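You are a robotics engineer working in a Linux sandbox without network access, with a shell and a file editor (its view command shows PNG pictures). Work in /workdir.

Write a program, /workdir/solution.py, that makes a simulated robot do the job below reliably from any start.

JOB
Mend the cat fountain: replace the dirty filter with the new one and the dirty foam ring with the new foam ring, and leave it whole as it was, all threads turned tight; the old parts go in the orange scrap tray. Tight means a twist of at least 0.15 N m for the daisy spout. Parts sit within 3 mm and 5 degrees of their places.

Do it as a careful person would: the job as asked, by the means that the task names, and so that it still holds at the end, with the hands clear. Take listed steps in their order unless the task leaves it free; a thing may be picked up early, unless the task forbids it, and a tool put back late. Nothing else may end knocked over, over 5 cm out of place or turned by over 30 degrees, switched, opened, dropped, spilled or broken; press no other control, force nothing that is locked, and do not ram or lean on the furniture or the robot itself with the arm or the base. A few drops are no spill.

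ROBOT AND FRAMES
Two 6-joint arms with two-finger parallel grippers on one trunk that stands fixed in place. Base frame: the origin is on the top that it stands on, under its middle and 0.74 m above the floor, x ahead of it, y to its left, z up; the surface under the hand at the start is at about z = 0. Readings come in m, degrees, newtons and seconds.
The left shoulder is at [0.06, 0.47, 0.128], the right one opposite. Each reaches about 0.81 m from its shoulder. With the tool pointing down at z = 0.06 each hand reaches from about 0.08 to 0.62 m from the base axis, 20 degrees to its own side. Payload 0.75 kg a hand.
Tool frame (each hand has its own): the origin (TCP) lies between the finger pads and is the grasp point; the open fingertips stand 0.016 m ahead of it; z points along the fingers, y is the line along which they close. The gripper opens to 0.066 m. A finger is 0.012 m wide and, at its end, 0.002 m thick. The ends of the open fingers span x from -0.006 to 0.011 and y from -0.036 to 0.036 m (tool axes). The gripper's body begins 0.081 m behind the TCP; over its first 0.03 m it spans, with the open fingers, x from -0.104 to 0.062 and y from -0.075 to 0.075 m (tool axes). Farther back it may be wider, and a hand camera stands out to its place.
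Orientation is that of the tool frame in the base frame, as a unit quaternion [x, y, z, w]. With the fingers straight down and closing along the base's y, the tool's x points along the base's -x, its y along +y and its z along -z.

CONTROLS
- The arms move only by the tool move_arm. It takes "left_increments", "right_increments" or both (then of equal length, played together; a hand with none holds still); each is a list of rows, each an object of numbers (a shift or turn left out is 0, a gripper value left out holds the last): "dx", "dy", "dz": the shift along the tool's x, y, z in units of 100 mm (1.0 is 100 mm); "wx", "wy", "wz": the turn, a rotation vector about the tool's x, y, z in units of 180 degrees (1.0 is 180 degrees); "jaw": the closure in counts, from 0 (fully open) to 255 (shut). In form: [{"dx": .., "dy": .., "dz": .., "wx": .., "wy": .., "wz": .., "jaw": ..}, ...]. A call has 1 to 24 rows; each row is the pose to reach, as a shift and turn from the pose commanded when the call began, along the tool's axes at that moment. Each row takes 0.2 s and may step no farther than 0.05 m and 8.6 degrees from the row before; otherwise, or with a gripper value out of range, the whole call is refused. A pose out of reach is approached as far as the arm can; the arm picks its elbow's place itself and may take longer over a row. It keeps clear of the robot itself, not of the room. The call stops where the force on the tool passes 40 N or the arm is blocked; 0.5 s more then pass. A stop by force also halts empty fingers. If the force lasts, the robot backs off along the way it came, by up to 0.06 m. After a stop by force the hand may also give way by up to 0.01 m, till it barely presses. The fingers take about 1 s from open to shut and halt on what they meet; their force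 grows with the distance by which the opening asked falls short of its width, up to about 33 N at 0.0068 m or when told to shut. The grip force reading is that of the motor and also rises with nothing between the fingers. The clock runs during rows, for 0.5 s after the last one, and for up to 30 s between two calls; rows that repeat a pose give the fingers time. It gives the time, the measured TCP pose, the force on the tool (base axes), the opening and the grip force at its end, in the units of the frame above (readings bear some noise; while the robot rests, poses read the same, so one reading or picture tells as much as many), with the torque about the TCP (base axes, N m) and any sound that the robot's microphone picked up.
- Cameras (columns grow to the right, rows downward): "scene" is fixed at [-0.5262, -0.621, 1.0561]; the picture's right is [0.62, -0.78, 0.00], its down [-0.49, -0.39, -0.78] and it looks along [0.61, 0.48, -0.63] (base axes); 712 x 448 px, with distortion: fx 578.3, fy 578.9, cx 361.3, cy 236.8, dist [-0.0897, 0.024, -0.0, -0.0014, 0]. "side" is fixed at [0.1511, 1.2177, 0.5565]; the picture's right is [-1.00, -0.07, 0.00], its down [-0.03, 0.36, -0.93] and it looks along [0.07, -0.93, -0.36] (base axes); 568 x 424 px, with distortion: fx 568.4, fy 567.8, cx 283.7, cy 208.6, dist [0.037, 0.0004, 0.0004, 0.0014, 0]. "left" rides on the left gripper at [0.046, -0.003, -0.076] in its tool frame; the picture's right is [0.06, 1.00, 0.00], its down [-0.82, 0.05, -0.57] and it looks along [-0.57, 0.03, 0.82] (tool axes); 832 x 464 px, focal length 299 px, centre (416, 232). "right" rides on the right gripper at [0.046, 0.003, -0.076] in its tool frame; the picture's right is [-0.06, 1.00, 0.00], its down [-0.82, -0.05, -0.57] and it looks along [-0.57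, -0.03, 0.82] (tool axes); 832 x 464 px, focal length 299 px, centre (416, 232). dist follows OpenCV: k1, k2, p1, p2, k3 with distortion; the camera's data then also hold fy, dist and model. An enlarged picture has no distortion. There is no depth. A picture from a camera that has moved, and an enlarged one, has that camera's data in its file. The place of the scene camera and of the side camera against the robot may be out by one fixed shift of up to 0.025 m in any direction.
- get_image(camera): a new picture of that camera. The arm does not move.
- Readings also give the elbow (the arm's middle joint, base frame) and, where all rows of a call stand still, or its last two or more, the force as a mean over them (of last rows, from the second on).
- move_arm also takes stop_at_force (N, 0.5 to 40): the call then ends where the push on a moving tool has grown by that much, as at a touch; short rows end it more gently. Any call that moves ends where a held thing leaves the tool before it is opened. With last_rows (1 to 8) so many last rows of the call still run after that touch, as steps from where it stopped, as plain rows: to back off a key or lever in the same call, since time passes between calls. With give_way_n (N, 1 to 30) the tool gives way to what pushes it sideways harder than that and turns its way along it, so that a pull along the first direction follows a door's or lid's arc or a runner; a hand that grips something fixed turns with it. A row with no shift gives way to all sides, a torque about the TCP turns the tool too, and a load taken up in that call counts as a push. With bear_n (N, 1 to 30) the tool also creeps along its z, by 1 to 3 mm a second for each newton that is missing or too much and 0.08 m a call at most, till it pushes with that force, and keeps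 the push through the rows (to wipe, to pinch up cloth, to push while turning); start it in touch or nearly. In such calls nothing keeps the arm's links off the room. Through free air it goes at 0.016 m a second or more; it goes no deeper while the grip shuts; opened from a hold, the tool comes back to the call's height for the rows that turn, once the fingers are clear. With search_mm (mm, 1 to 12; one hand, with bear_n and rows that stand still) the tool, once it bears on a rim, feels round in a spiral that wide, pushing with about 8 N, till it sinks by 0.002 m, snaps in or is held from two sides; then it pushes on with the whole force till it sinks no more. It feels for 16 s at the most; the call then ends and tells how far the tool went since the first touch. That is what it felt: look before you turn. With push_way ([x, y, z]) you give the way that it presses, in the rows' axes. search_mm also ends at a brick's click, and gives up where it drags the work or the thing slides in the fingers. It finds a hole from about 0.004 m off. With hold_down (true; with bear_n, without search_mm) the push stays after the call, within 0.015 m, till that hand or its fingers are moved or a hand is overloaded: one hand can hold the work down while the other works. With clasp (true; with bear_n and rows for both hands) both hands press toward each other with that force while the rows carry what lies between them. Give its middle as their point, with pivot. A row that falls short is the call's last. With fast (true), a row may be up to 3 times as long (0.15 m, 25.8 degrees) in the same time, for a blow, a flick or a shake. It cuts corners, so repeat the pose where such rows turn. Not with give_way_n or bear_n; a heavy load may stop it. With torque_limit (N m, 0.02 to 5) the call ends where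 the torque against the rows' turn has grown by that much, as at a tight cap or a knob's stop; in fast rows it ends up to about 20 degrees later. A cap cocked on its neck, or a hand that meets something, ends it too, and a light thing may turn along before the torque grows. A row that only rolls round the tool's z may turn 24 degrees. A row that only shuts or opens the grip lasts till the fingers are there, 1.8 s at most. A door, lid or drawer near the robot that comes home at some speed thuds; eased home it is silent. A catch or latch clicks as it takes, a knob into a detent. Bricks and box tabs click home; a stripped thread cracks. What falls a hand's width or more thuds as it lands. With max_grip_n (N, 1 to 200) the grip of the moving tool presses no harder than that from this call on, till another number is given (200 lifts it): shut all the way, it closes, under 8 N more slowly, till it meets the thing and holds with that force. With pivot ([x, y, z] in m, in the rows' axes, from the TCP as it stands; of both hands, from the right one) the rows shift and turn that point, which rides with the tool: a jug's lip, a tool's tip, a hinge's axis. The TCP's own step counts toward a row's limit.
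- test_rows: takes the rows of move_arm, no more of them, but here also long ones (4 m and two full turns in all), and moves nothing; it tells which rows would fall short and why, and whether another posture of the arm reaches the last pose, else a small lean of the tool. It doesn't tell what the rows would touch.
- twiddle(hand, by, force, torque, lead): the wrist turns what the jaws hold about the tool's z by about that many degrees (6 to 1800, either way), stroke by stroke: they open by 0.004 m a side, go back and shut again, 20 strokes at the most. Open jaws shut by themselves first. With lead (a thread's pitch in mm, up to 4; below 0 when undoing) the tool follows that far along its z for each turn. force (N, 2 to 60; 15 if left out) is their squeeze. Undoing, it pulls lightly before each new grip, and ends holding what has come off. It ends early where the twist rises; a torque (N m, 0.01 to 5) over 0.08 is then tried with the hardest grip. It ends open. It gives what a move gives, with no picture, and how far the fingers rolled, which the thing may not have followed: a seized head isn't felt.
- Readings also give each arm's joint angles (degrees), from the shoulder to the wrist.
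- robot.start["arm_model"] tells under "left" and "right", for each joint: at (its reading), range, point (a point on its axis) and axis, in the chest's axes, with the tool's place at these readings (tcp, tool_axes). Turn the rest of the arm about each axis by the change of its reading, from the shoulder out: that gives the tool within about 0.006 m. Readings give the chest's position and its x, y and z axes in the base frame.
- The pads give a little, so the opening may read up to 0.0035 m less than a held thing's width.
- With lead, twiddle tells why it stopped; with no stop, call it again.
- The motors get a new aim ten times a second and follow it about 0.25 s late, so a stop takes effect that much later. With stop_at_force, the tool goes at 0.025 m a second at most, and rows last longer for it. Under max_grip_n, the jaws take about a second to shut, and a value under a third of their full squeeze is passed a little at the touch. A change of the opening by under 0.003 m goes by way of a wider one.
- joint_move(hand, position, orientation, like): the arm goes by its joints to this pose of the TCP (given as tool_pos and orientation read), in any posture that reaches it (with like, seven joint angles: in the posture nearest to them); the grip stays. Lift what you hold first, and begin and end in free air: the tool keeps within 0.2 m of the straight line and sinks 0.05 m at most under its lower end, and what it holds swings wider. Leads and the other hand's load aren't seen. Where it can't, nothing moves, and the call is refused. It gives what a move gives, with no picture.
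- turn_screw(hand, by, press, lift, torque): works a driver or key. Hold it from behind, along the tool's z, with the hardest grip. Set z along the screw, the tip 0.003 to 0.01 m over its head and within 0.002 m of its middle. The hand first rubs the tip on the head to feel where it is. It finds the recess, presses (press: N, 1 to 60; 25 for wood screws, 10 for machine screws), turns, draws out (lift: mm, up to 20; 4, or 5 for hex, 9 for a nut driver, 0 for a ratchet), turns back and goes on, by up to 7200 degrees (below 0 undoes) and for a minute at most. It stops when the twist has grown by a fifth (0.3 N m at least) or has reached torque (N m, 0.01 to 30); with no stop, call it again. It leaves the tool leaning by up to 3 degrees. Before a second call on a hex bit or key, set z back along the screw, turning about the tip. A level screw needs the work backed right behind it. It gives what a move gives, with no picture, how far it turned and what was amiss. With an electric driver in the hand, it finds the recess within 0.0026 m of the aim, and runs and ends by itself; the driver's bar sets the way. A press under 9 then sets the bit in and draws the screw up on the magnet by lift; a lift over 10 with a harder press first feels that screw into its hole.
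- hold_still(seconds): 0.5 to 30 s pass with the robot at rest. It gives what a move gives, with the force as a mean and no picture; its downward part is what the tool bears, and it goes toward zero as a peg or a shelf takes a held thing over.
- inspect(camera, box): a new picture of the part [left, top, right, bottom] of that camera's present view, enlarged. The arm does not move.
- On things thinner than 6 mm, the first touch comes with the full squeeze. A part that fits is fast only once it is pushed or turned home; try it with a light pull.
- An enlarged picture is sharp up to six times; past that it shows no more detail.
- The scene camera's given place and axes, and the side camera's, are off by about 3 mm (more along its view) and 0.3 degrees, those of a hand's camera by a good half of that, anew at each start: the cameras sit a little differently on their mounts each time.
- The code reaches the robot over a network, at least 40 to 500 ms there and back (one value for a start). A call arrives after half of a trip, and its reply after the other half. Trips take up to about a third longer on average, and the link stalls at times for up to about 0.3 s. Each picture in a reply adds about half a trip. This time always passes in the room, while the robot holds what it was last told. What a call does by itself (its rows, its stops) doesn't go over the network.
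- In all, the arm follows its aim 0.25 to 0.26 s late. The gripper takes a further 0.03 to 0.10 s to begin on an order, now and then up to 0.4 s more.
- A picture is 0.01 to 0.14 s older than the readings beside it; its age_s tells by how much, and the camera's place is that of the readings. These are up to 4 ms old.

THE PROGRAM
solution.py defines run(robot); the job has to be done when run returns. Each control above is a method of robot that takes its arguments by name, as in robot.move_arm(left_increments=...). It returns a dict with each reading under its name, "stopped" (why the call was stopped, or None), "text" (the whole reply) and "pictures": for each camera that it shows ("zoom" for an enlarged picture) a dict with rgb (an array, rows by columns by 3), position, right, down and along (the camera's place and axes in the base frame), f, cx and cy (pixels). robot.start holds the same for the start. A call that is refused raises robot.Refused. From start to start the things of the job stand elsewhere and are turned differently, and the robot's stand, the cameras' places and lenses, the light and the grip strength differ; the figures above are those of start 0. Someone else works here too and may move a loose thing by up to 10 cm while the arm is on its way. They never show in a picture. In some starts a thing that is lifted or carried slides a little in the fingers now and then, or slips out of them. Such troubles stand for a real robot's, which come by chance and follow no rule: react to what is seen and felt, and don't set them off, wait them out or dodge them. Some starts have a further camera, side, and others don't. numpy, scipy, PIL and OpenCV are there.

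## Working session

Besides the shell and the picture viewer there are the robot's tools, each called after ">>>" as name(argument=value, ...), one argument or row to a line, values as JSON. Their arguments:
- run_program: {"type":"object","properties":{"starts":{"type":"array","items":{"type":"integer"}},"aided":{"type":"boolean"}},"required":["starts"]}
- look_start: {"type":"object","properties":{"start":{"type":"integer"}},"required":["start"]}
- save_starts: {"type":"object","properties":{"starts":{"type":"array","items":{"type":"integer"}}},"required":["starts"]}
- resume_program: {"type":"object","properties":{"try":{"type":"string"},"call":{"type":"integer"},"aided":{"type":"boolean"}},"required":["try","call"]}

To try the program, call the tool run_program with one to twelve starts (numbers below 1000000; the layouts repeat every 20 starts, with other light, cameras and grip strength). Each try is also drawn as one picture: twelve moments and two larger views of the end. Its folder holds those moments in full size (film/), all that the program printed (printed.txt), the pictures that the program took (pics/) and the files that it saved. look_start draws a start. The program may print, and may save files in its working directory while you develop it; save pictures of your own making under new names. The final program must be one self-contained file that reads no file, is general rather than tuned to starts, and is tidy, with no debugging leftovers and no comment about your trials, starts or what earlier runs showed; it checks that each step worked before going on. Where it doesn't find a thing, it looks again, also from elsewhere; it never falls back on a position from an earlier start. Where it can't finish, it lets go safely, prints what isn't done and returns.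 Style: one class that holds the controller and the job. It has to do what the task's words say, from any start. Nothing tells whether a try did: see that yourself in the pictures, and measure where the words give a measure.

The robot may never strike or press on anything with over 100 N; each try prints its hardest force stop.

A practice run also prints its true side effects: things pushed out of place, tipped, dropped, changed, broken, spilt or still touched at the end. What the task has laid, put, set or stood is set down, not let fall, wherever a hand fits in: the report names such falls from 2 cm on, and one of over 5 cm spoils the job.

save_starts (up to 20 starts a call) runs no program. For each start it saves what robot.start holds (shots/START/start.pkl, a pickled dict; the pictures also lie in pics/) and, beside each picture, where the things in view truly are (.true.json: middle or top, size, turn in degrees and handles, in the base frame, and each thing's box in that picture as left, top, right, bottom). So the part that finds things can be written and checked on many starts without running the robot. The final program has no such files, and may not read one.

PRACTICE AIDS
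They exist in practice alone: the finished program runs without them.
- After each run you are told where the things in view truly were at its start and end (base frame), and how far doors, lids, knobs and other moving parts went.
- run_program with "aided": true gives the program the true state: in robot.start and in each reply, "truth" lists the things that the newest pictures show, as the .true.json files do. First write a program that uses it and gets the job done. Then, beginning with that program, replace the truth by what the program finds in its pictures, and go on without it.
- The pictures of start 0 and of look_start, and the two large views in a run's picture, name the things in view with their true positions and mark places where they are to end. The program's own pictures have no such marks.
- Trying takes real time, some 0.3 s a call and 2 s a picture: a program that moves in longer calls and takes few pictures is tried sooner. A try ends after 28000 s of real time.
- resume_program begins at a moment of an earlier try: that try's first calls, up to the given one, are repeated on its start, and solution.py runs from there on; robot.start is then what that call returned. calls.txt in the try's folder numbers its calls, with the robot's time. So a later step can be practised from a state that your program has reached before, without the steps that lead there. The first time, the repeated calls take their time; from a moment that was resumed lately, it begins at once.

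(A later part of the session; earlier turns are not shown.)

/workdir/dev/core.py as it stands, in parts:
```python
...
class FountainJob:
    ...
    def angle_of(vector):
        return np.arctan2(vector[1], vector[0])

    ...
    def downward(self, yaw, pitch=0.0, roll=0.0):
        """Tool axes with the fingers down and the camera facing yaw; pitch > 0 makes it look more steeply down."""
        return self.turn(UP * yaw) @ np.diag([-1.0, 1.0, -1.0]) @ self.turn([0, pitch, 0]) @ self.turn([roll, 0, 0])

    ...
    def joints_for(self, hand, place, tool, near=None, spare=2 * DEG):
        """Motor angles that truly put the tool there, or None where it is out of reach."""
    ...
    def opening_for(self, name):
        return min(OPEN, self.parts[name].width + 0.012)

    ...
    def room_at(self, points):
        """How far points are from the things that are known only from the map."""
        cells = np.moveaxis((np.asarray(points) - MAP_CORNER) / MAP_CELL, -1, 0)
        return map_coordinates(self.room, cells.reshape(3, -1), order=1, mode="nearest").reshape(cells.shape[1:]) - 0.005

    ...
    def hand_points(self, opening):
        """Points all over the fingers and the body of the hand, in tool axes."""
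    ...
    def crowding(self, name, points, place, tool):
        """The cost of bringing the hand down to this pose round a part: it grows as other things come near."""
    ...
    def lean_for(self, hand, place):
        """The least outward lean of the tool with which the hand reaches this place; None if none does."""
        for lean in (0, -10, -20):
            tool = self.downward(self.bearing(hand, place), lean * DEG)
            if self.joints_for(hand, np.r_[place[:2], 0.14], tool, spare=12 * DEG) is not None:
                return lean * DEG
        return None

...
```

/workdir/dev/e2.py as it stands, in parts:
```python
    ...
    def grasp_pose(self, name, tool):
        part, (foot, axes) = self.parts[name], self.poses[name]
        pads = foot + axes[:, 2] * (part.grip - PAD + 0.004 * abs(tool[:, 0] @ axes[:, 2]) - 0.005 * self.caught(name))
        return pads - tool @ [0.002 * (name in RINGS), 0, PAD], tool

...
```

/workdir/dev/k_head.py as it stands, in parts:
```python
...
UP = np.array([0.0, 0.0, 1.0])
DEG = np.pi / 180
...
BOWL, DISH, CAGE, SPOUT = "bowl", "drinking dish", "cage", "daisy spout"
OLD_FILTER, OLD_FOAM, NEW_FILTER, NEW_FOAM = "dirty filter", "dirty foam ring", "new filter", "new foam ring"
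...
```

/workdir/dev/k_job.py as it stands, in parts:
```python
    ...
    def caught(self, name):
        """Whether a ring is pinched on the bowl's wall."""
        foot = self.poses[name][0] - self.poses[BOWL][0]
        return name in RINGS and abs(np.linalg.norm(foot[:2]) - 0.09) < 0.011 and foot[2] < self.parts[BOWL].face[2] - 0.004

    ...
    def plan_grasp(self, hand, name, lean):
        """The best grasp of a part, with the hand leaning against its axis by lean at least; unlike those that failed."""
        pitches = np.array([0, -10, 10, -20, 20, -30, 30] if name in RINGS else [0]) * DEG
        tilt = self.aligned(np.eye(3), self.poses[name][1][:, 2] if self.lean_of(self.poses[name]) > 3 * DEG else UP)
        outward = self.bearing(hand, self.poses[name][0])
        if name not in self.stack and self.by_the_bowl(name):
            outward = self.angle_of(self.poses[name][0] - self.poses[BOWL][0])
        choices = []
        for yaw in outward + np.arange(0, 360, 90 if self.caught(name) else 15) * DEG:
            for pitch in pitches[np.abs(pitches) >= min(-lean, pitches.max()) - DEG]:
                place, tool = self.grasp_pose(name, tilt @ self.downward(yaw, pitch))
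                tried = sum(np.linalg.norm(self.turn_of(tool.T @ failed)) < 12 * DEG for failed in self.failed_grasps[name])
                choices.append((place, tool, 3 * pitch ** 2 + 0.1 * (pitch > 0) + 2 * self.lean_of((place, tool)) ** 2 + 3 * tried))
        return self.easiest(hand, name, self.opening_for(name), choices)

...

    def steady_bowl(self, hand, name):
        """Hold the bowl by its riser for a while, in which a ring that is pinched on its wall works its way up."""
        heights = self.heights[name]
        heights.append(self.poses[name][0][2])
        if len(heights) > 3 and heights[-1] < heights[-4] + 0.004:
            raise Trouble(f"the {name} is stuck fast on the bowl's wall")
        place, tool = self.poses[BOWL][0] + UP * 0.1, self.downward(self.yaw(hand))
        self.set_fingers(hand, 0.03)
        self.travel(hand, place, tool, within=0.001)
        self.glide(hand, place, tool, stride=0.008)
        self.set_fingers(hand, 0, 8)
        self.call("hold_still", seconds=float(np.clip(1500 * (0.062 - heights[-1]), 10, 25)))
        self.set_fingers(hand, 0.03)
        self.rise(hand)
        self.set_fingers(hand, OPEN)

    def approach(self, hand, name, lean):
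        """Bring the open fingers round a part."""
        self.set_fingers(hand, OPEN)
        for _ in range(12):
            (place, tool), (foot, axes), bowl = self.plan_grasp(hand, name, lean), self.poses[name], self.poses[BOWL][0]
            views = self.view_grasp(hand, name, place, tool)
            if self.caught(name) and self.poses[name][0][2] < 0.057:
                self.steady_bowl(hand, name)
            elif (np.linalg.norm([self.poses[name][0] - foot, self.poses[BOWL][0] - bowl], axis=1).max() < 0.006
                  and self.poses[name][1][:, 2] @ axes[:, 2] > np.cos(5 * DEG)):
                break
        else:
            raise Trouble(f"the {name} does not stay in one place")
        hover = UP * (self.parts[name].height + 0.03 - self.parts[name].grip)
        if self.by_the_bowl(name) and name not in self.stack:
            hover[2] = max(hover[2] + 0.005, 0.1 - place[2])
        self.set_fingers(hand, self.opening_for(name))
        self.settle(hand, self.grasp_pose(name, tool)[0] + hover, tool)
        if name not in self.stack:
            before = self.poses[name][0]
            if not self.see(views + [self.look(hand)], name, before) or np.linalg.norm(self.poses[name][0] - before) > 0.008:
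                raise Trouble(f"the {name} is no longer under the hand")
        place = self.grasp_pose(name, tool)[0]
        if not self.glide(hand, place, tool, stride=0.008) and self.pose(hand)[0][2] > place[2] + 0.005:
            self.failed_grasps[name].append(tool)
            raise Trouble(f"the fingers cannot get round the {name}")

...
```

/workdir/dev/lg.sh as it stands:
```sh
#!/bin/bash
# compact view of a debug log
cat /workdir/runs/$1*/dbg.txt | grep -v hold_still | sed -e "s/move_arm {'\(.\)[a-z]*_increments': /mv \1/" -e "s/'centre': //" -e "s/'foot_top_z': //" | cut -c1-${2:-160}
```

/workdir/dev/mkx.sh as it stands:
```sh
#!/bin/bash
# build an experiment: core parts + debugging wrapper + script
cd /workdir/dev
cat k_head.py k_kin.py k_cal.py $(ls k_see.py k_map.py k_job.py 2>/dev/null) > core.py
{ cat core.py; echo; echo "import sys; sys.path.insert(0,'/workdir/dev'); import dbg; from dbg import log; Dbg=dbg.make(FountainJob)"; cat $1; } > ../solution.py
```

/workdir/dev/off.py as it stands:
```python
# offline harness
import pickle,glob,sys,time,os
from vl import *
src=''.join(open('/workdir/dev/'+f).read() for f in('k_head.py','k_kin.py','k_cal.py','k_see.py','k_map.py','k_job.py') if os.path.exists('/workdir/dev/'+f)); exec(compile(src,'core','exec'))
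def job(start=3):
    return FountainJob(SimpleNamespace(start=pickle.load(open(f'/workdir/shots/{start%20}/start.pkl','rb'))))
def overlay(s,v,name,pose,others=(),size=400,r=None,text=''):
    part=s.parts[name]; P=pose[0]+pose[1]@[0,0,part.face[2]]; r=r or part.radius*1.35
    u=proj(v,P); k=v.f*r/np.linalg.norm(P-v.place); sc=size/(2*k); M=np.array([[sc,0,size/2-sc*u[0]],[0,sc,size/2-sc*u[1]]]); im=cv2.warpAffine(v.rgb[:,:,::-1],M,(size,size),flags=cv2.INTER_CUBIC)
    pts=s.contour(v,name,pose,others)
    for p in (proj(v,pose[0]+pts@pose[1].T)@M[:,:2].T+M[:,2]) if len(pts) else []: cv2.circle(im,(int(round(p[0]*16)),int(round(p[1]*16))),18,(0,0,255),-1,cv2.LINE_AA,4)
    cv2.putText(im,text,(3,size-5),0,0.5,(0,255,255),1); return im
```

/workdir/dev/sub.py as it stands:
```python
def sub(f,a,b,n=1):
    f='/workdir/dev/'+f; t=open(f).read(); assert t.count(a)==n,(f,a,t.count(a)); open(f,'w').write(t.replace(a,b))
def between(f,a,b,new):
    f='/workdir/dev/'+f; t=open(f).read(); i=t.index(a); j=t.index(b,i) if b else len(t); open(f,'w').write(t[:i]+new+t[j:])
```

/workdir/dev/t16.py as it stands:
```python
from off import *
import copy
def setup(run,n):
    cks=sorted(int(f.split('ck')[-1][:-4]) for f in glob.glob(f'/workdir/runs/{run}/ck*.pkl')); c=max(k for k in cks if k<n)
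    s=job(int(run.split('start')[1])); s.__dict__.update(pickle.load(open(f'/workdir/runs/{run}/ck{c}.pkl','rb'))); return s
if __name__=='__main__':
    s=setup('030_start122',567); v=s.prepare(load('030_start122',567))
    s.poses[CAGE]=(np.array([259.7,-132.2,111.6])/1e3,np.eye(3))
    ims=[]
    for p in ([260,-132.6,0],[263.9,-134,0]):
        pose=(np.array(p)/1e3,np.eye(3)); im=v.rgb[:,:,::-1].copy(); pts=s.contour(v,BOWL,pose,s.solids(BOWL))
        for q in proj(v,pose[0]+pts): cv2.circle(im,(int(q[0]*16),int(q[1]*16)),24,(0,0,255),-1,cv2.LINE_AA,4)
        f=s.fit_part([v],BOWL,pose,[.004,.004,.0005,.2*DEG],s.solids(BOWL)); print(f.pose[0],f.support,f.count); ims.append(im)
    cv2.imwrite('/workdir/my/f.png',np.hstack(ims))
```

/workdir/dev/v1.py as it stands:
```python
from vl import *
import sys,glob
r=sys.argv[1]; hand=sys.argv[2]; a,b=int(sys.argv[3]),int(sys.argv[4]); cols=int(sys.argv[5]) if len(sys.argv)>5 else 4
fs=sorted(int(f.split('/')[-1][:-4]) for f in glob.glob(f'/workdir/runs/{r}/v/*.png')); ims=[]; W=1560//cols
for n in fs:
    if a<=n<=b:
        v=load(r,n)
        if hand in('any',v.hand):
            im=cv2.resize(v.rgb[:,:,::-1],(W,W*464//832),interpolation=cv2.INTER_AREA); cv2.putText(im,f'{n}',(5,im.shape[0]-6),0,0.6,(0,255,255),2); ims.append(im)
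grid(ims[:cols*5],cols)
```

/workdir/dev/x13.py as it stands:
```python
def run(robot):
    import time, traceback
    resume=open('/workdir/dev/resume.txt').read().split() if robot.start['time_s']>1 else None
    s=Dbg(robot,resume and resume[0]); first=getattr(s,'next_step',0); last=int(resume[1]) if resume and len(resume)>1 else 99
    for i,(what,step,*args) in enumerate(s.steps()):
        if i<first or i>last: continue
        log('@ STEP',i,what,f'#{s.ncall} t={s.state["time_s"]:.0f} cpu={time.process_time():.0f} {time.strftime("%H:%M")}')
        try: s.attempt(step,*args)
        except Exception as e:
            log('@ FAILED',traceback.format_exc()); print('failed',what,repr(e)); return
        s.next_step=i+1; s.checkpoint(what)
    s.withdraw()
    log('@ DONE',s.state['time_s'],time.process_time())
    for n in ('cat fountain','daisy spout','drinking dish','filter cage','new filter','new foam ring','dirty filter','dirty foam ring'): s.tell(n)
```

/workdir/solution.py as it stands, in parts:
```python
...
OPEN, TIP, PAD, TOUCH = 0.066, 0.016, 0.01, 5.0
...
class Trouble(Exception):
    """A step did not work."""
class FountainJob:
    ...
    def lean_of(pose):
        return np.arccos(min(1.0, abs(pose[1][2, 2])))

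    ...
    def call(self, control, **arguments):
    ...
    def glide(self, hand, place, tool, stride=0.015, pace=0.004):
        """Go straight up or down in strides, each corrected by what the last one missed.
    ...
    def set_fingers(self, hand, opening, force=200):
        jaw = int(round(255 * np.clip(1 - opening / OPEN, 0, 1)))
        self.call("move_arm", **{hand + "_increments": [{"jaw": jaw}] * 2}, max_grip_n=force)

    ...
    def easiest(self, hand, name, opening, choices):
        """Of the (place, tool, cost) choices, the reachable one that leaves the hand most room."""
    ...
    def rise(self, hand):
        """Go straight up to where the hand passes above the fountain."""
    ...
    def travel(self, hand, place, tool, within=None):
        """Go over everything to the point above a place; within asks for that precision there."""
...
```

```bash
cd /workdir/dev; cat > t19.py <<'E'
from t16 import *
s=setup('030_start148',401)
h='left'; a=s.arms[h]
print(np.degrees(a.limits))
s.poses[NEW_FOAM]=(np.array([90.6,82.6,58.4])/1e3,np.eye(3))
print(s.poses[BOWL][0], [s.lean_for(h,p) for p in (s.poses[NEW_FOAM][0],s.poses[BOWL][0])])
pts=s.hand_points(s.opening_for(NEW_FOAM))
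out=s.angle_of(s.poses[NEW_FOAM][0]-s.poses[BOWL][0])
for yaw in out+np.arange(0,360,90)*DEG:
    for pitch in (0,-10,10,-20):
        p,R=s.grasp_pose(NEW_FOAM,s.downward(yaw,pitch*DEG)); q=s.joints_for(h,p,R,spare=6*DEG)
        P=p+pts@R.T; P=np.vstack([P,P[::3]+UP*.015,P[::3]+UP*.03])
        print(round(np.degrees(yaw)),pitch,'%.2f'%s.crowding(NEW_FOAM,pts,p,R),'room %.3f'%s.room_at(P[P[:,2]>.06]).min(),None if q is None else np.degrees(q).round())
E
python3 t19.py
```

```text
[[-175.  175.]
 [-104.   70.]
 [   2.  178.]
 [-175.  175.]
 [-105.  126.]
 [-175.  175.]]
[0.1852 0.095  0.    ] [0.0, 0.0]
-173 0 15.43 room -0.005 [ 85.  12. 104.   0.  64. -81.]
-173 -10 15.19 room -0.003 [ 80.  12. 105.  11.  65. -92.]
-173 10 15.48 room -0.005 [ 90.  13. 104. -11.  66. -71.]
-173 -20 14.36 room 0.002 [  74.   13.  105.   22.   67. -102.]
-83 0 1.72 room 0.010 [ 85.  12. 104.   0.  65.   8.]
-83 -10 0.72 room 0.020 [ 85.   6. 113.  -1.  52.   9.]
-83 10 3.78 room -0.005 [84. 19. 95.  1. 77.  8.]
-83 -20 0.59 room 0.022 [ 85.   1. 121.  -2.  38.  10.]
7 0 12.55 room 0.019 [ 84.  12. 104.   0.  64.  98.]
7 -10 12.59 room 0.011 [ 90.  13. 104. -11.  66. 108.]
7 10 12.07 room 0.026 [ 79.  12. 105.  11.  65.  88.]
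7 -20 13.90 room -0.000 [ 95.  15. 103. -21.  69. 117.]
97 0 1.45 room 0.012 None
97 -10 3.79 room -0.005 None
97 10 0.59 room 0.022 None
97 -20 3.78 room -0.005 None
```

```bash
cd /workdir/dev; python3 v1.py 032_start148 left 515 600 4 2>&1 | tail -3
```

```text
(no output)
```

View /workdir/my/f.png

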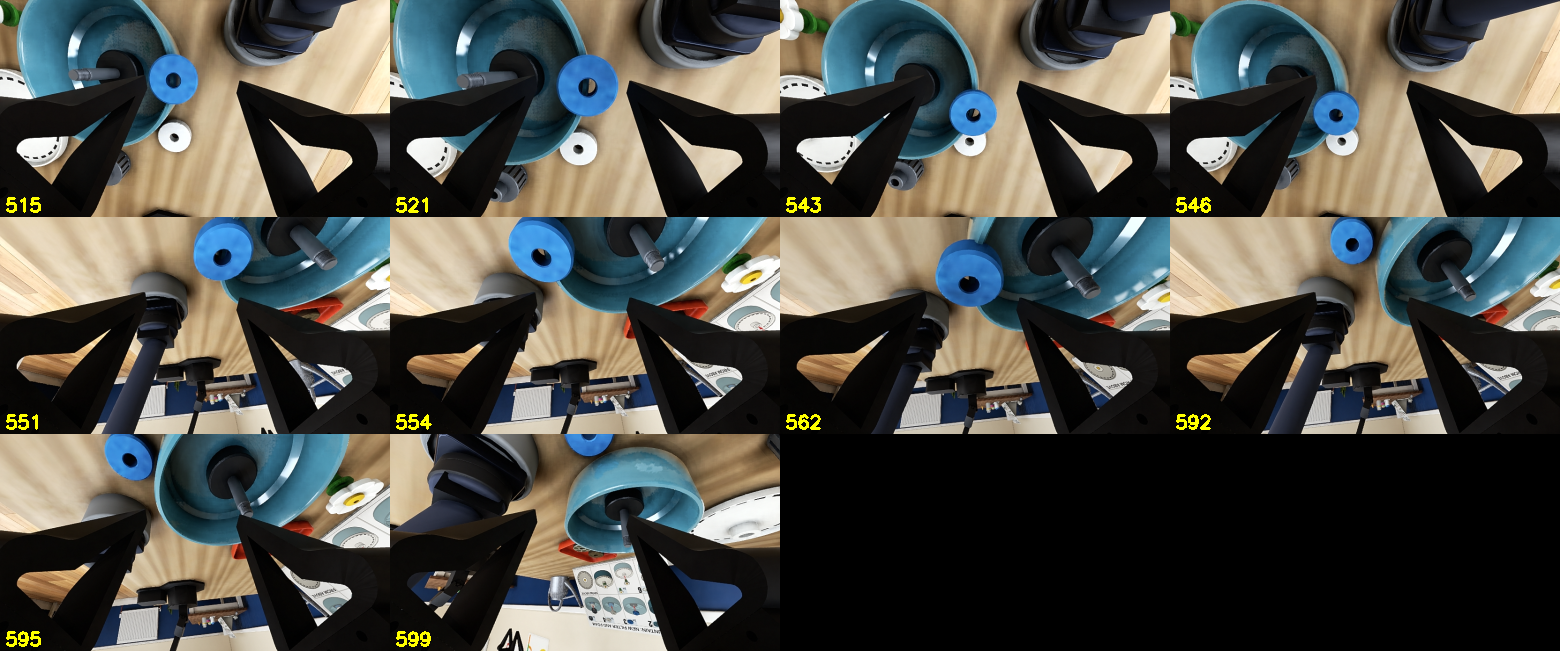

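```bash
cd /workdir/dev; cat > e3.py <<'E'
from sub import *
between('k_job.py','    def steady_bowl(self','    def approach(self','''    def works_up(self, name):
        """Whether a ring that is pinched on the bowl's wall is still on its way to the top."""
        heights = self.heights[name]
        heights.append(self.poses[name][0][2])
        stalled = len(heights) > 3 and heights[-1] < heights[-4] + 0.004
        if stalled and heights[-1] < 0.048:
            raise Trouble(f"the {name} is stuck fast on the bowl's wall")
        return heights[-1] < 0.057 and not stalled

    def steady_bowl(self, hand, seconds):
        """Hold the bowl still by its riser."""
        choices = [(self.poses[BOWL][0] + UP * 0.1, self.downward(yaw * DEG), 0) for yaw in range(0, 360, 30)]
        place, tool = self.easiest(hand, BOWL, 0.03, choices)
        self.set_fingers(hand, 0.03)
        self.travel(hand, place, tool, within=0.001)
        self.glide(hand, place, tool, stride=0.008)
        self.set_fingers(hand, 0, 8)
        self.call("hold_still", seconds=seconds)
        self.set_fingers(hand, 0.03)
        self.rise(hand)
        self.set_fingers(hand, OPEN)

''')
sub('k_job.py','''            if self.caught(name) and self.poses[name][0][2] < 0.057:
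                self.steady_bowl(hand, name)
''','''            if self.caught(name) and self.works_up(name):
                self.steady_bowl(hand, float(np.clip(1500 * (0.062 - self.poses[name][0][2]), 10, 25)))
''')
sub('k_job.py','''                choices.append((place, tool, 3 * pitch ** 2 + 0.1 * (pitch > 0) + 2 * self.lean_of((place, tool)) ** 2 + 3 * tried))
''','''                slant = (20 if caught else 3) * pitch ** 2 + 0.1 * (pitch > 0) + 2 * self.lean_of((place, tool)) ** 2
                choices.append((place, tool, slant + 3 * tried))
''')
sub('k_job.py','''        choices = []
        for yaw in outward + np.arange(0, 360, 90 if self.caught(name) else 15) * DEG:''','''        choices, caught = [], self.caught(name)
        for yaw in outward + np.arange(0, 360, 90 if caught else 15) * DEG:''')
E
python3 e3.py; ./mkx.sh x13.py; python3 -c "import ast;ast.parse(open('../solution.py').read())"
```

```text
(no output)
```

>>> run_program(
  starts=[208,228,217,237,257,202,215,209,213,214,200,216],
  aided=true,
)

```text
start 208: the program ran to its end; ended at 1067 s after 610 calls; force stops 0; side effects: none; picture: runs/033_start208/film.png
truly, at the start (base frame, m): cat fountain middle [0.186, 0.092, 0.047], turned -65.0 degrees; new foam ring middle [0.097, 0.083, 0.017], turned -99.0 degrees; new filter middle [0.092, 0.184, 0.007], turned -88.0 degrees; drinking dish middle [0.186, 0.092, 0.084], turned -65.0 degrees; daisy spout middle [0.186, 0.092, 0.111], turned -65.0 degrees; orange scrap tray top [0.31, -0.116, 0.004], turned -178.0 degrees; orange scrap tray middle [0.31, -0.116, 0.013], turned -178.0 degrees; leaflet middle [0.573, -0.157, 0.133], turned -93.0 degrees; small scrubbing brush middle [0.579, 0.403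, 0.042], turned -75.0 degrees
truly, at the end (base frame, m): cat fountain middle [0.182, 0.116, 0.047], turned -54.0 degrees; new foam ring middle [0.056, 0.034, 0.009], turned 47.0 degrees; new filter middle [0.083, 0.193, 0.007], turned -88.0 degrees; filter cage middle [0.351, 0.155, 0.022], turned -61.0 degrees; drinking dish middle [0.269, 0.322, 0.02], turned -62.0 degrees; daisy spout middle [0.354, 0.042, 0.03], turned -175.0 degrees; dirty filter middle [0.283, -0.121, 0.011], turned 89.0 degrees; dirty foam ring middle [0.35, -0.116, 0.013], turned -130.0 degrees; orange scrap tray top [0.313, -0.118, 0.004], turned -178.0 degrees; orange scrap tray middle [0.313, -0.118, 0.013], turned -178.0 degrees; watering can middle [0.59, -0.56, 0.106], turned -90.0 degrees
Trying again: the left hand met something (stopped in row 1 (left hand): the held thing left the tool; the commanded pose is now the measured one).
Trying again: the left hand met something (stopped in row 1 (left hand): the held thing left the tool; the commanded pose is now the measured one).
Trying again: the left hand met something (the end of its reach).
Trying again: the left hand met something (the end of its reach).
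Trying again: the left hand met something (the end of its reach).
Trying again: the left hand met something (the end of its reach).
Trying again: the left hand met something (the end of its reach).
failed put on the new foam ring Trouble('the left hand met something (the end of its reach)')

start 228: the program ran to its end; ended at 1483 s after 978 calls; force stops 0; side effects: none; picture: runs/033_start228/film.png
truly, at the start (base frame, m): cat fountain middle [0.186, 0.092, 0.047], turned -65.0 degrees; new foam ring middle [0.096, 0.083, 0.017], turned -101.0 degrees; new filter middle [0.092, 0.184, 0.007], turned -88.0 degrees; drinking dish middle [0.186, 0.092, 0.084], turned -65.0 degrees; daisy spout middle [0.186, 0.092, 0.111], turned -65.0 degrees; orange scrap tray top [0.31, -0.116, 0.004], turned -178.0 degrees; watering can middle [0.59, -0.56, 0.106], turned -90.0 degrees; leaflet middle [0.573, -0.157, 0.133], turned -93.0 degrees; orange scrap tray middle [0.31, -0.116, 0.013], turned -178.0 degrees; small scrubbing brush middle [0.579, 0.403, 0.042], turned -75.0 degrees
truly, at the end (base frame, m): cat fountain middle [0.18, 0.072, 0.047], turned -80.0 degrees; new foam ring middle [0.18, 0.072, 0.039], turned 24.0 degrees; new filter middle [0.18, 0.073, 0.055], turned -125.0 degrees; drinking dish middle [0.18, 0.072, 0.084], turned -64.0 degrees; daisy spout middle [0.18, 0.072, 0.111], turned 155.0 degrees; dirty filter middle [0.278, -0.117, 0.011], turned -4.0 degrees; dirty foam ring middle [0.347, -0.11, 0.013], turned -104.0 degrees; orange scrap tray top [0.31, -0.115, 0.004], turned -178.0 degrees; watering can middle [0.59, -0.56, 0.106], turned -90.0 degrees; small scrubbing brush middle [0.579, 0.403, 0.042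], turned -75.0 degrees; orange scrap tray middle [0.31, -0.115, 0.013], turned -178.0 degrees
Trying again: the left hand met something (stopped in row 1 (left hand): the held thing left the tool; the commanded pose is now the measured one).
Trying again: the left hand met something (stopped in row 1 (left hand): the held thing left the tool; the commanded pose is now the measured one).
Trying again: the left hand met something (the end of its reach).

start 217: the program ran to its end; ended at 1643 s after 998 calls; force stops 0; side effects: none; picture: runs/033_start217/film.png
truly, at the start (base frame, m): cat fountain middle [0.29, 0.15, 0.047], turned -26.0 degrees; new filter middle [0.223, 0.208, 0.015], turned -87.0 degrees; drinking dish middle [0.29, 0.15, 0.084], turned -26.0 degrees; daisy spout middle [0.29, 0.15, 0.111], turned -26.0 degrees; orange scrap tray top [0.26, -0.26, 0.004], turned -90.0 degrees; watering can middle [0.64, -0.46, 0.106], turned -90.0 degrees; orange scrap tray middle [0.26, -0.26, 0.013], turned -90.0 degrees; leaflet middle [0.612, 0.037, 0.133], turned -89.0 degrees
truly, at the end (base frame, m): cat fountain middle [0.286, 0.158, 0.047], turned -24.0 degrees; new filter middle [0.286, 0.158, 0.055], turned -48.0 degrees; drinking dish middle [0.286, 0.158, 0.084], turned -23.0 degrees; daisy spout middle [0.286, 0.158, 0.111], turned -155.0 degrees; dirty filter middle [0.265, -0.227, 0.011], turned -38.0 degrees; dirty foam ring middle [0.26, -0.294, 0.013], turned -27.0 degrees; orange scrap tray top [0.26, -0.261, 0.004], turned -90.0 degrees; orange scrap tray middle [0.26, -0.261, 0.013], turned -90.0 degrees; watering can middle [0.64, -0.46, 0.106], turned -90.0 degrees; small scrubbing brush middle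 [0.629, 0.503, 0.042], turned -75.0 degrees
Trying again: the daisy spout does not go on.

start 237: the program ran to its end; ended at 1379 s after 1008 calls; force stops 0; side effects: none; picture: runs/033_start237/film.png
truly, at the start (base frame, m): cat fountain middle [0.29, 0.15, 0.047], turned -26.0 degrees; new filter middle [0.223, 0.208, 0.015], turned -87.0 degrees; drinking dish middle [0.29, 0.15, 0.084], turned -26.0 degrees; daisy spout middle [0.29, 0.15, 0.111], turned -26.0 degrees; watering can middle [0.64, -0.46, 0.106], turned -90.0 degrees; orange scrap tray middle [0.26, -0.26, 0.013], turned -90.0 degrees; small scrubbing brush middle [0.629, 0.503, 0.042], turned -75.0 degrees; leaflet middle [0.612, 0.037, 0.133], turned -89.0 degrees
truly, at the end (base frame, m): cat fountain middle [0.279, 0.162, 0.047], turned 2.0 degrees; new filter middle [0.279, 0.162, 0.055], turned -147.0 degrees; drinking dish middle [0.279, 0.162, 0.084], turned -21.0 degrees; daisy spout middle [0.279, 0.162, 0.111], turned -145.0 degrees; dirty filter middle [0.259, -0.227, 0.011], turned -166.0 degrees; dirty foam ring middle [0.257, -0.295, 0.013], turned -20.0 degrees; orange scrap tray top [0.256, -0.263, 0.004], turned -90.0 degrees; orange scrap tray middle [0.256, -0.263, 0.013], turned -90.0 degrees; watering can middle [0.64, -0.46, 0.106], turned -90.0 degrees; small scrubbing brush middle [0.629, 0.503, 0.042], turned -75.0 degrees
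Trying again: the left hand met something (stopped in row 2 (left hand): the held thing left the tool; the commanded pose is now the measured one).

start 257: the program ran to its end; ended at 1603 s after 990 calls; force stops 0; side effects: none; picture: runs/033_start257/film.png
truly, at the start (base frame, m): cat fountain middle [0.29, 0.15, 0.047], turned -26.0 degrees; new filter middle [0.223, 0.208, 0.015], turned -87.0 degrees; drinking dish middle [0.29, 0.15, 0.084], turned -26.0 degrees; daisy spout middle [0.29, 0.15, 0.111], turned -26.0 degrees; orange scrap tray top [0.26, -0.26, 0.004], turned -90.0 degrees; orange scrap tray middle [0.26, -0.26, 0.013], turned -90.0 degrees; leaflet middle [0.612, 0.037, 0.133], turned -89.0 degrees
truly, at the end (base frame, m): cat fountain middle [0.285, 0.154, 0.047], turned 22.0 degrees; drinking dish middle [0.284, 0.155, 0.084], turned 1.0 degrees; daisy spout middle [0.285, 0.154, 0.111], turned -165.0 degrees; dirty filter middle [0.266, -0.226, 0.011], turned -16.0 degrees; dirty foam ring middle [0.266, -0.293, 0.013], turned -10.0 degrees; orange scrap tray top [0.263, -0.259, 0.004], turned -90.0 degrees; orange scrap tray middle [0.263, -0.259, 0.013], turned -90.0 degrees; watering can middle [0.64, -0.46, 0.106], turned -90.0 degrees; small scrubbing brush middle [0.629, 0.503, 0.042], turned -75.0 degrees
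Trying again: the new filter does not come off the bowl's wall.

start 202: the program ran to its end; ended at 1217 s after 847 calls; force stops 0; side effects: none; picture: runs/033_start202/film.png
truly, at the start (base frame, m): cat fountain middle [0.257, -0.133, 0.047], turned 51.0 degrees; new foam ring middle [0.139, -0.084, 0.009], turned 96.0 degrees; new filter middle [0.146, -0.185, 0.007], turned 96.0 degrees; drinking dish middle [0.257, -0.133, 0.084], turned 51.0 degrees; daisy spout middle [0.257, -0.133, 0.111], turned 51.0 degrees; orange scrap tray top [0.119, 0.163, 0.004], turned -160.0 degrees
truly, at the end (base frame, m): cat fountain middle [0.256, -0.133, 0.047], turned 50.0 degrees; new foam ring middle [0.256, -0.132, 0.039], turned -175.0 degrees; new filter middle [0.256, -0.133, 0.055], turned 127.0 degrees; filter cage middle [0.256, -0.132, 0.057], turned 50.0 degrees; drinking dish middle [0.256, -0.132, 0.084], turned 49.0 degrees; daisy spout middle [0.256, -0.133, 0.111], turned -104.0 degrees; dirty filter middle [0.146, 0.174, 0.011], turned 20.0 degrees; dirty foam ring middle [0.08, 0.151, 0.013], turned 40.0 degrees; orange scrap tray top [0.116, 0.163, 0.004], turned -160.0 degrees; orange scrap tray middle [0.116, 0.163, 0.013], turned -160.0 degrees
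Trying again: the daisy spout does not go on.

start 215: the program ran to its end; ended at 1206 s after 805 calls; force stops 0; side effects: none; picture: runs/033_start215/film.png
truly, at the start (base frame, m): cat fountain middle [0.273, 0.137, 0.047], turned -143.0 degrees; new foam ring middle [0.307, 0.266, 0.009], turned -99.0 degrees; new filter middle [0.323, 0.364, 0.007], turned -99.0 degrees; drinking dish middle [0.273, 0.137, 0.084], turned -143.0 degrees; daisy spout middle [0.273, 0.137, 0.111], turned -143.0 degrees; orange scrap tray top [0.26, -0.21, 0.004], turned -90.0 degrees; watering can middle [0.64, -0.41, 0.106], turned -90.0 degrees; orange scrap tray middle [0.26, -0.21, 0.013], turned -90.0 degrees; small scrubbing brush middle [0.629, 0.553, 0.042], turned -75.0 degrees
truly, at the end (base frame, m): cat fountain middle [0.274, 0.135, 0.047], turned -143.0 degrees; new foam ring middle [0.275, 0.135, 0.039], turned 150.0 degrees; new filter middle [0.274, 0.135, 0.055], turned -60.0 degrees; drinking dish middle [0.274, 0.135, 0.084], turned -149.0 degrees; daisy spout middle [0.274, 0.135, 0.111], turned 70.0 degrees; dirty filter middle [0.266, -0.174, 0.011], turned -152.0 degrees; dirty foam ring middle [0.263, -0.243, 0.013], turned -151.0 degrees; orange scrap tray top [0.26, -0.21, 0.004], turned -90.0 degrees; orange scrap tray middle [0.26, -0.21, 0.013], turned -90.0 degrees; watering can middle [0.64, -0.41, 0.106], turned -90.0 degrees; small scrubbing brush middle [0.629, 0.553, 0.042], turned -75.0 degrees

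start 209: the program ran to its end; ended at 1223 s after 798 calls; force stops 0; side effects: none; picture: runs/033_start209/film.png
truly, at the start (base frame, m): cat fountain middle [0.147, 0.183, 0.047], turned -67.0 degrees; drinking dish middle [0.147, 0.183, 0.084], turned -67.0 degrees; daisy spout middle [0.147, 0.183, 0.111], turned -67.0 degrees; orange scrap tray top [0.196, -0.126, 0.004], turned -156.0 degrees; watering can middle [0.49, -0.51, 0.106], turned -90.0 degrees; small scrubbing brush middle [0.479, 0.453, 0.042], turned -75.0 degrees; orange scrap tray middle [0.196, -0.126, 0.013], turned -156.0 degrees
truly, at the end (base frame, m): cat fountain middle [0.148, 0.189, 0.047], turned -68.0 degrees; drinking dish middle [0.148, 0.189, 0.084], turned -68.0 degrees; daisy spout middle [0.148, 0.189, 0.111], turned 149.0 degrees; dirty filter middle [0.225, -0.115, 0.011], turned -14.0 degrees; dirty foam ring middle [0.163, -0.139, 0.013], turned -108.0 degrees; orange scrap tray top [0.196, -0.127, 0.004], turned -157.0 degrees; watering can middle [0.49, -0.51, 0.106], turned -90.0 degrees; small scrubbing brush middle [0.479, 0.453, 0.042], turned -75.0 degrees; orange scrap tray middle [0.196, -0.127, 0.013], turned -157.0 degrees

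start 213: the program ran to its end; ended at 718 s after 494 calls; force stops 8, the hardest at 43 N; side effects: fount bowl is still touched; picture: runs/033_start213/film.png
truly, at the start (base frame, m): cat fountain middle [0.084, 0.247, 0.047], turned -83.0 degrees; new foam ring middle [0.282, 0.007, 0.009], turned -7.0 degrees; new filter middle [0.134, 0.297, 0.015], turned -58.0 degrees; drinking dish middle [0.084, 0.247, 0.084], turned -83.0 degrees; daisy spout middle [0.084, 0.247, 0.111], turned -83.0 degrees; orange scrap tray top [0.228, -0.109, 0.004], turned -117.0 degrees; watering can middle [0.54, -0.51, 0.106], turned -90.0 degrees; small scrubbing brush middle [0.529, 0.453, 0.042], turned -75.0 degrees; leaflet middle [0.48, 0.031, 0.133], turned -99.0 degrees; orange scrap tray middle [0.228, -0.109, 0.013], turned -117.0 degrees
truly, at the end (base frame, m): cat fountain middle [0.193, 0.06, 0.047], turned -81.0 degrees; new foam ring middle [0.296, -0.001, 0.009], turned -8.0 degrees; new filter middle [0.235, 0.098, 0.038], turned -30.0 degrees; filter cage middle [0.303, 0.533, 0.022], turned -84.0 degrees; drinking dish middle [0.305, 0.36, 0.02], turned -84.0 degrees; daisy spout middle [0.245, 0.18, 0.03], turned -176.0 degrees; dirty filter middle [0.254, -0.107, 0.011], turned 43.0 degrees; dirty foam ring middle [0.22, -0.166, 0.013], turned 133.0 degrees; orange scrap tray top [0.235, -0.137, 0.004], turned -120.0 degrees; orange scrap tray middle [0.235, -0.137, 0.013], turned -120.0 degrees; leaflet middle [0.48, 0.031, 0.133], turned -99.0 degrees; watering can middle [0.54, -0.51, 0.106], turned -90.0 degrees
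Trying again: the left hand met something (stopped in row 6 (left hand): the held thing left the tool; the commanded pose is now the measured one).
Trying again: the left hand met something (stopped in row 9 (left hand): the force on the tool passed its limit at 42 N (the readings are from after the stop); the commanded pose is now the measured one).
Trying again: the left hand met something (stopped in row 9 (left hand): the force on the tool passed its limit at 42 N (the readings are from after the stop); the commanded pose is now the measured one).
Trying again: the left hand met something (stopped in row 9 (left hand): the force on the tool passed its limit at 43 N (the readings are from after the stop); the commanded pose is now the measured one).
Trying again: the left hand met something (stopped in row 9 (left hand): the force on the tool passed its limit at 42 N (the readings are from after the stop); the commanded pose is now the measured one).
Trying again: the left hand met something (stopped in row 9 (left hand): the force on the tool passed its limit at 41 N (the readings are from after the stop); the commanded pose is now the measured one).
Trying again: the left hand met something (stopped in row 10 (left hand): the force on the tool passed its limit at 42 N (the readings are from after the stop); the commanded pose is now the measured one).
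Trying again: the left hand met something (stopped in row 9 (left hand): the force on the tool passed its limit at 40 N (the readings are from after the stop); the commanded pose is now the measured one).
failed put on the new foam ring Trouble('the left hand met something (stopped in row 10 (left hand): the force on the tool passed its limit at 42 N (the readings are from after the stop); the commanded pose is now the measured one)')

start 214: the program ran to its end; ended at 1176 s after 807 calls; force stops 0; side effects: none; picture: runs/033_start214/film.png
truly, at the start (base frame, m): cat fountain middle [0.416, 0.06, 0.047], turned -107.0 degrees; new foam ring middle [0.287, 0.198, 0.009], turned -91.0 degrees; new filter middle [0.288, 0.298, 0.007], turned -91.0 degrees; drinking dish middle [0.416, 0.06, 0.084], turned -107.0 degrees; daisy spout middle [0.416, 0.06, 0.111], turned -107.0 degrees; orange scrap tray top [0.31, -0.26, 0.004], turned -90.0 degrees; orange scrap tray middle [0.31, -0.26, 0.013], turned -90.0 degrees; leaflet middle [0.653, 0.101, 0.133], turned -90.0 degrees
truly, at the end (base frame, m): cat fountain middle [0.412, 0.069, 0.047], turned -136.0 degrees; new foam ring middle [0.412, 0.068, 0.039], turned -109.0 degrees; new filter middle [0.411, 0.069, 0.055], turned -130.0 degrees; drinking dish middle [0.412, 0.068, 0.084], turned -136.0 degrees; daisy spout middle [0.412, 0.069, 0.111], turned 73.0 degrees; dirty filter middle [0.31, -0.225, 0.011], turned -17.0 degrees; dirty foam ring middle [0.315, -0.291, 0.013], turned 112.0 degrees; orange scrap tray top [0.31, -0.26, 0.004], turned -90.0 degrees; orange scrap tray middle [0.31, -0.26, 0.013], turned -90.0 degrees

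start 200: the program ran to its end; ended at 1033 s after 564 calls; force stops 0; side effects: none; picture: runs/033_start200/film.png
truly, at the start (base frame, m): cat fountain middle [0.22, 0.212, 0.047], turned -108.0 degrees; new filter middle [0.217, 0.347, 0.007], turned -94.0 degrees; drinking dish middle [0.22, 0.212, 0.084], turned -108.0 degrees; daisy spout middle [0.22, 0.212, 0.111], turned -108.0 degrees; orange scrap tray top [0.279, -0.038, 0.004], turned 95.0 degrees; watering can middle [0.64, -0.41, 0.106], turned -90.0 degrees; leaflet middle [0.535, 0.13, 0.133], turned -108.0 degrees
truly, at the end (base frame, m): cat fountain middle [0.22, 0.212, 0.047], turned -108.0 degrees; new foam ring middle [0.22, 0.213, 0.039], turned -99.0 degrees; new filter middle [0.217, 0.444, 0.007], turned -96.0 degrees; filter cage middle [0.288, 0.55, 0.022], turned -105.0 degrees; drinking dish middle [0.381, 0.407, 0.02], turned -103.0 degrees; daisy spout middle [0.078, 0.117, 0.03], turned 98.0 degrees; dirty filter middle [0.274, -0.004, 0.011], turned -137.0 degrees; dirty foam ring middle [0.282, -0.066, 0.013], turned -130.0 degrees; orange scrap tray top [0.279, -0.038, 0.004], turned 95.0 degrees; watering can middle [0.64, -0.41, 0.106], turned -90.0 degrees; small scrubbing brush middle [0.629, 0.553, 0.042], turned -75.0 degrees; leaflet middle [0.535, 0.13, 0.133], turned -108.0 degrees
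Trying again: the left hand met something (the end of its reach).
Trying again: the left hand met something (the end of its reach).
Trying again: the left hand met something (the end of its reach).
Trying again: the left hand met something (the end of its reach).
Trying again: the left hand met something (the end of its reach).
Trying again: the left hand met something (the end of its reach).
Trying again: the left hand met something (the end of its reach).
failed put on the new filter Trouble('the left hand met something (the end of its reach)')

start 216: the program ran to its end; ended at 972 s after 631 calls; force stops 0; side effects: none; picture: runs/033_start216/film.png
truly, at the start (base frame, m): cat fountain middle [0.246, 0.187, 0.047], turned -56.0 degrees; new foam ring middle [0.196, 0.114, 0.017], turned -79.0 degrees; drinking dish middle [0.246, 0.187, 0.084], turned -56.0 degrees; daisy spout middle [0.246, 0.187, 0.111], turned -56.0 degrees; orange scrap tray top [0.246, -0.102, 0.004], turned 119.0 degrees; watering can middle [0.59, -0.56, 0.106], turned -90.0 degrees; leaflet middle [0.516, -0.134, 0.133], turned -95.0 degrees; small scrubbing brush middle [0.579, 0.403, 0.042], turned -75.0 degrees; orange scrap tray middle [0.246, -0.102, 0.013], turned 119.0 degrees
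truly, at the end (base frame, m): cat fountain middle [0.247, 0.189, 0.047], turned -55.0 degrees; new foam ring middle [0.199, 0.115, 0.017], turned -77.0 degrees; new filter middle [0.319, 0.032, 0.007], turned -166.0 degrees; filter cage middle [0.088, 0.11, 0.022], turned -53.0 degrees; drinking dish middle [0.318, 0.421, 0.02], turned -51.0 degrees; daisy spout middle [0.419, 0.21, 0.03], turned -158.0 degrees; dirty filter middle [0.234, -0.074, 0.011], turned -54.0 degrees; dirty foam ring middle [0.267, -0.132, 0.013], turned -54.0 degrees; orange scrap tray top [0.246, -0.102, 0.004], turned 119.0 degrees; orange scrap tray middle [0.246, -0.102, 0.013], turned 119.0 degrees; leaflet middle [0.516, -0.134, 0.133], turned -95.0 degrees; watering can middle [0.59, -0.56, 0.106], turned -90.0 degrees
Trying again: the new foam ring is stuck fast on the bowl's wall.
Trying again: the new foam ring is stuck fast on the bowl's wall.
Trying again: the new foam ring is stuck fast on the bowl's wall.
Trying again: the new foam ring is stuck fast on the bowl's wall.
Trying again: the new foam ring is stuck fast on the bowl's wall.
Trying again: the new foam ring is stuck fast on the bowl's wall.
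Trying again: the new foam ring is stuck fast on the bowl's wall.
failed put on the new foam ring Trouble("the new foam ring is stuck fast on the bowl's wall")
```

```bash
cd /workdir/dev; ./lg.sh 033_start200 210 | awk '/STEP 9/{f=1} f' | head -40; grep -n "" ../runs/033_start200/calls.txt | sed -n 505,512p | cut -c1-300; ls ../runs/033_start200
```

```text
@ STEP 9 put on the new filter #486 t=888 cpu=61 04:10
> pick left new filter t=888
> approach left new filter t=888
#487 t=891 mv l2, 'max_grip_n': 200} p [223.5 210.2 136.8] tilt [-10.3  15. ] yaw -54 F [1.7, -2.9, -4.6] Mz 0.05 gap 63.9 0.1 
  easiest left new filter [219. 347.  19.] yaw -82 z [ 0.  0. -1.] crowd 1.04
#488 t=895 mv l10} p [219.1 346.9 137.7] tilt [ 0.3 -0.4] yaw -83 F [8.2, -6.9, 3.8] Mz -0.03 gap 63.9 0.0 
#490 look left
  fit new filter 1 1 None
  fit new filter 1 2 None
  ~ see False new filter [218.8 349.    0. ] lean 0.1 err [  1.8 -95.    0. ] true tilt 0 yaw -96.0
> search new filter t=896
#491 t=903 mv l20} p [144.2 319.5 192. ] tilt [-6.8 -3.8] yaw 22 F [3.5, -2.8, -1.8] Mz -0.09 gap 63.9 0.0 
#493 look left
  fit new filter 1 1 None
  fit new filter 1 2 ('sup 0.89 n 73 like 0.99', [218.7, 445.5, -0.1], '0.2')
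  fit new filter 1 2 None
  fit new filter 1 2 None
  ~ see True new filter [218.7 445.5  -0.1] lean 0.2 err [ 1.7  1.5 -0.1] true tilt 0 yaw -96.0
#494 t=911 mv l20} p [218.8 346.8 134.3] tilt [-0.1 -0. ] yaw -82 F [6.0, -5.8, 3.4] Mz 0.06 gap 63.9 0.0 
  easiest left new filter [221. 446.  19.] yaw 21 z [ 0.  0. -1.] crowd 0.39
#495 t=916 mv l18} p [219.9 444.5 137.1] tilt [ 1.1 -0.7] yaw 21 F [10.2, -2.4, 2.5] Mz -0.03 gap 63.9 0.1 
#497 look left
  fit new filter 1 1 ('sup 0.92 n 101 like 0.97', [218.9, 445.9, -1.5], '0.3')
  ~ see True new filter [218.9 445.9  -1.5] lean 0.3 err [ 1.9  1.9 -1.5] true tilt 0 yaw -96.0
#498 t=920 mv l1} p [219.9 445.5 133.4] tilt [-0.2 -0.3] yaw 21 F [-7.6, -0.9, -4.8] Mz -0.03 gap 63.9 0.1 
#499 t=921 mv l2, 'max_grip_n': 200} p [220.5 445.4 134.3] tilt [-0.1 -0.4] yaw 21 F [-8.5, -0.6, -5.0] Mz 0.01 gap 63.9 0.2 
#500 t=924 mv l14} p [217.7 445.6  40.3] tilt [-1.  -0.5] yaw 21 F [0.5, 1.4, 7.3] Mz -0.06 gap 63.9 0.1 {'left hand out of reach, approached as far as the arm can': "row 8 (row 8: the arm would meet the robot'
@ TROUBLE in approach #500 Trouble('the left hand met something (the end of its reach)')
@ RETRY
#501 t=925 mv l2, 'max_grip_n': 200} p [217.4 445.6  40. ] tilt [-1.  -0.4] yaw 21 F [0.6, 1.1, 6.0] Mz -0.03 gap 63.9 0.0 
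#502 t=928 mv l7} p [214.6 443.  133.4] tilt [-1.1 -0.4] yaw 22 F [2.9, 0.6, -8.5] Mz -0.02 gap 63.9 0.0 
> pick left new filter t=928
> approach left new filter t=928
#503 t=930 mv l2, 'max_grip_n': 200} p [214.8 443.2 134.5] tilt [-1.  -0.5] yaw 21 F [0.0, -1.1, -6.5] Mz 0.01 gap 63.9 0.0 
  easiest left new filter [221. 447.  18.] yaw 21 z [ 0.  0. -1.] crowd 0.33
#504 t=932 mv l1} p [219.3 444.7 132.9] tilt [-0.5  0.1] yaw 21 F [-6.6, -1.1, -0.2] Mz 0.03 gap 63.9 0.0 
#506 look left
  fit new filter 1 1 ('sup 0.94 n 101 like 0.97', [219.2, 445.9, -1.5], '0.3')
  ~ see True new filter [219.2 445.9  -1.5] lean 0.3 err [ 2.2  1.9 -1.5] true tilt 0 yaw -96.0
#507 t=935 mv l1} p [219.9 445.1 134.7] tilt [ 0.1 -0.1] yaw 22 F [4.1, -1.3, -6.6] Mz 0.01 gap 63.9 0.1 
505:505 933.0 s hold_still
506:506 933.4 s get_image
507:507 935.1 s move_arm
508:508 936.5 s move_arm
509:509 939.2 s move_arm
510:510 940.7 s move_arm
511:511 943.2 s move_arm
512:512 944.7 s move_arm
calls.txt
ck170.pkl
ck213.pkl
ck257.pkl
ck260.pkl
ck312.pkl
ck365.pkl
ck486.pkl
ck72.pkl
dbg.txt
dyn.pkl
film
film.png
pics
printed.txt
solution.py
v
```

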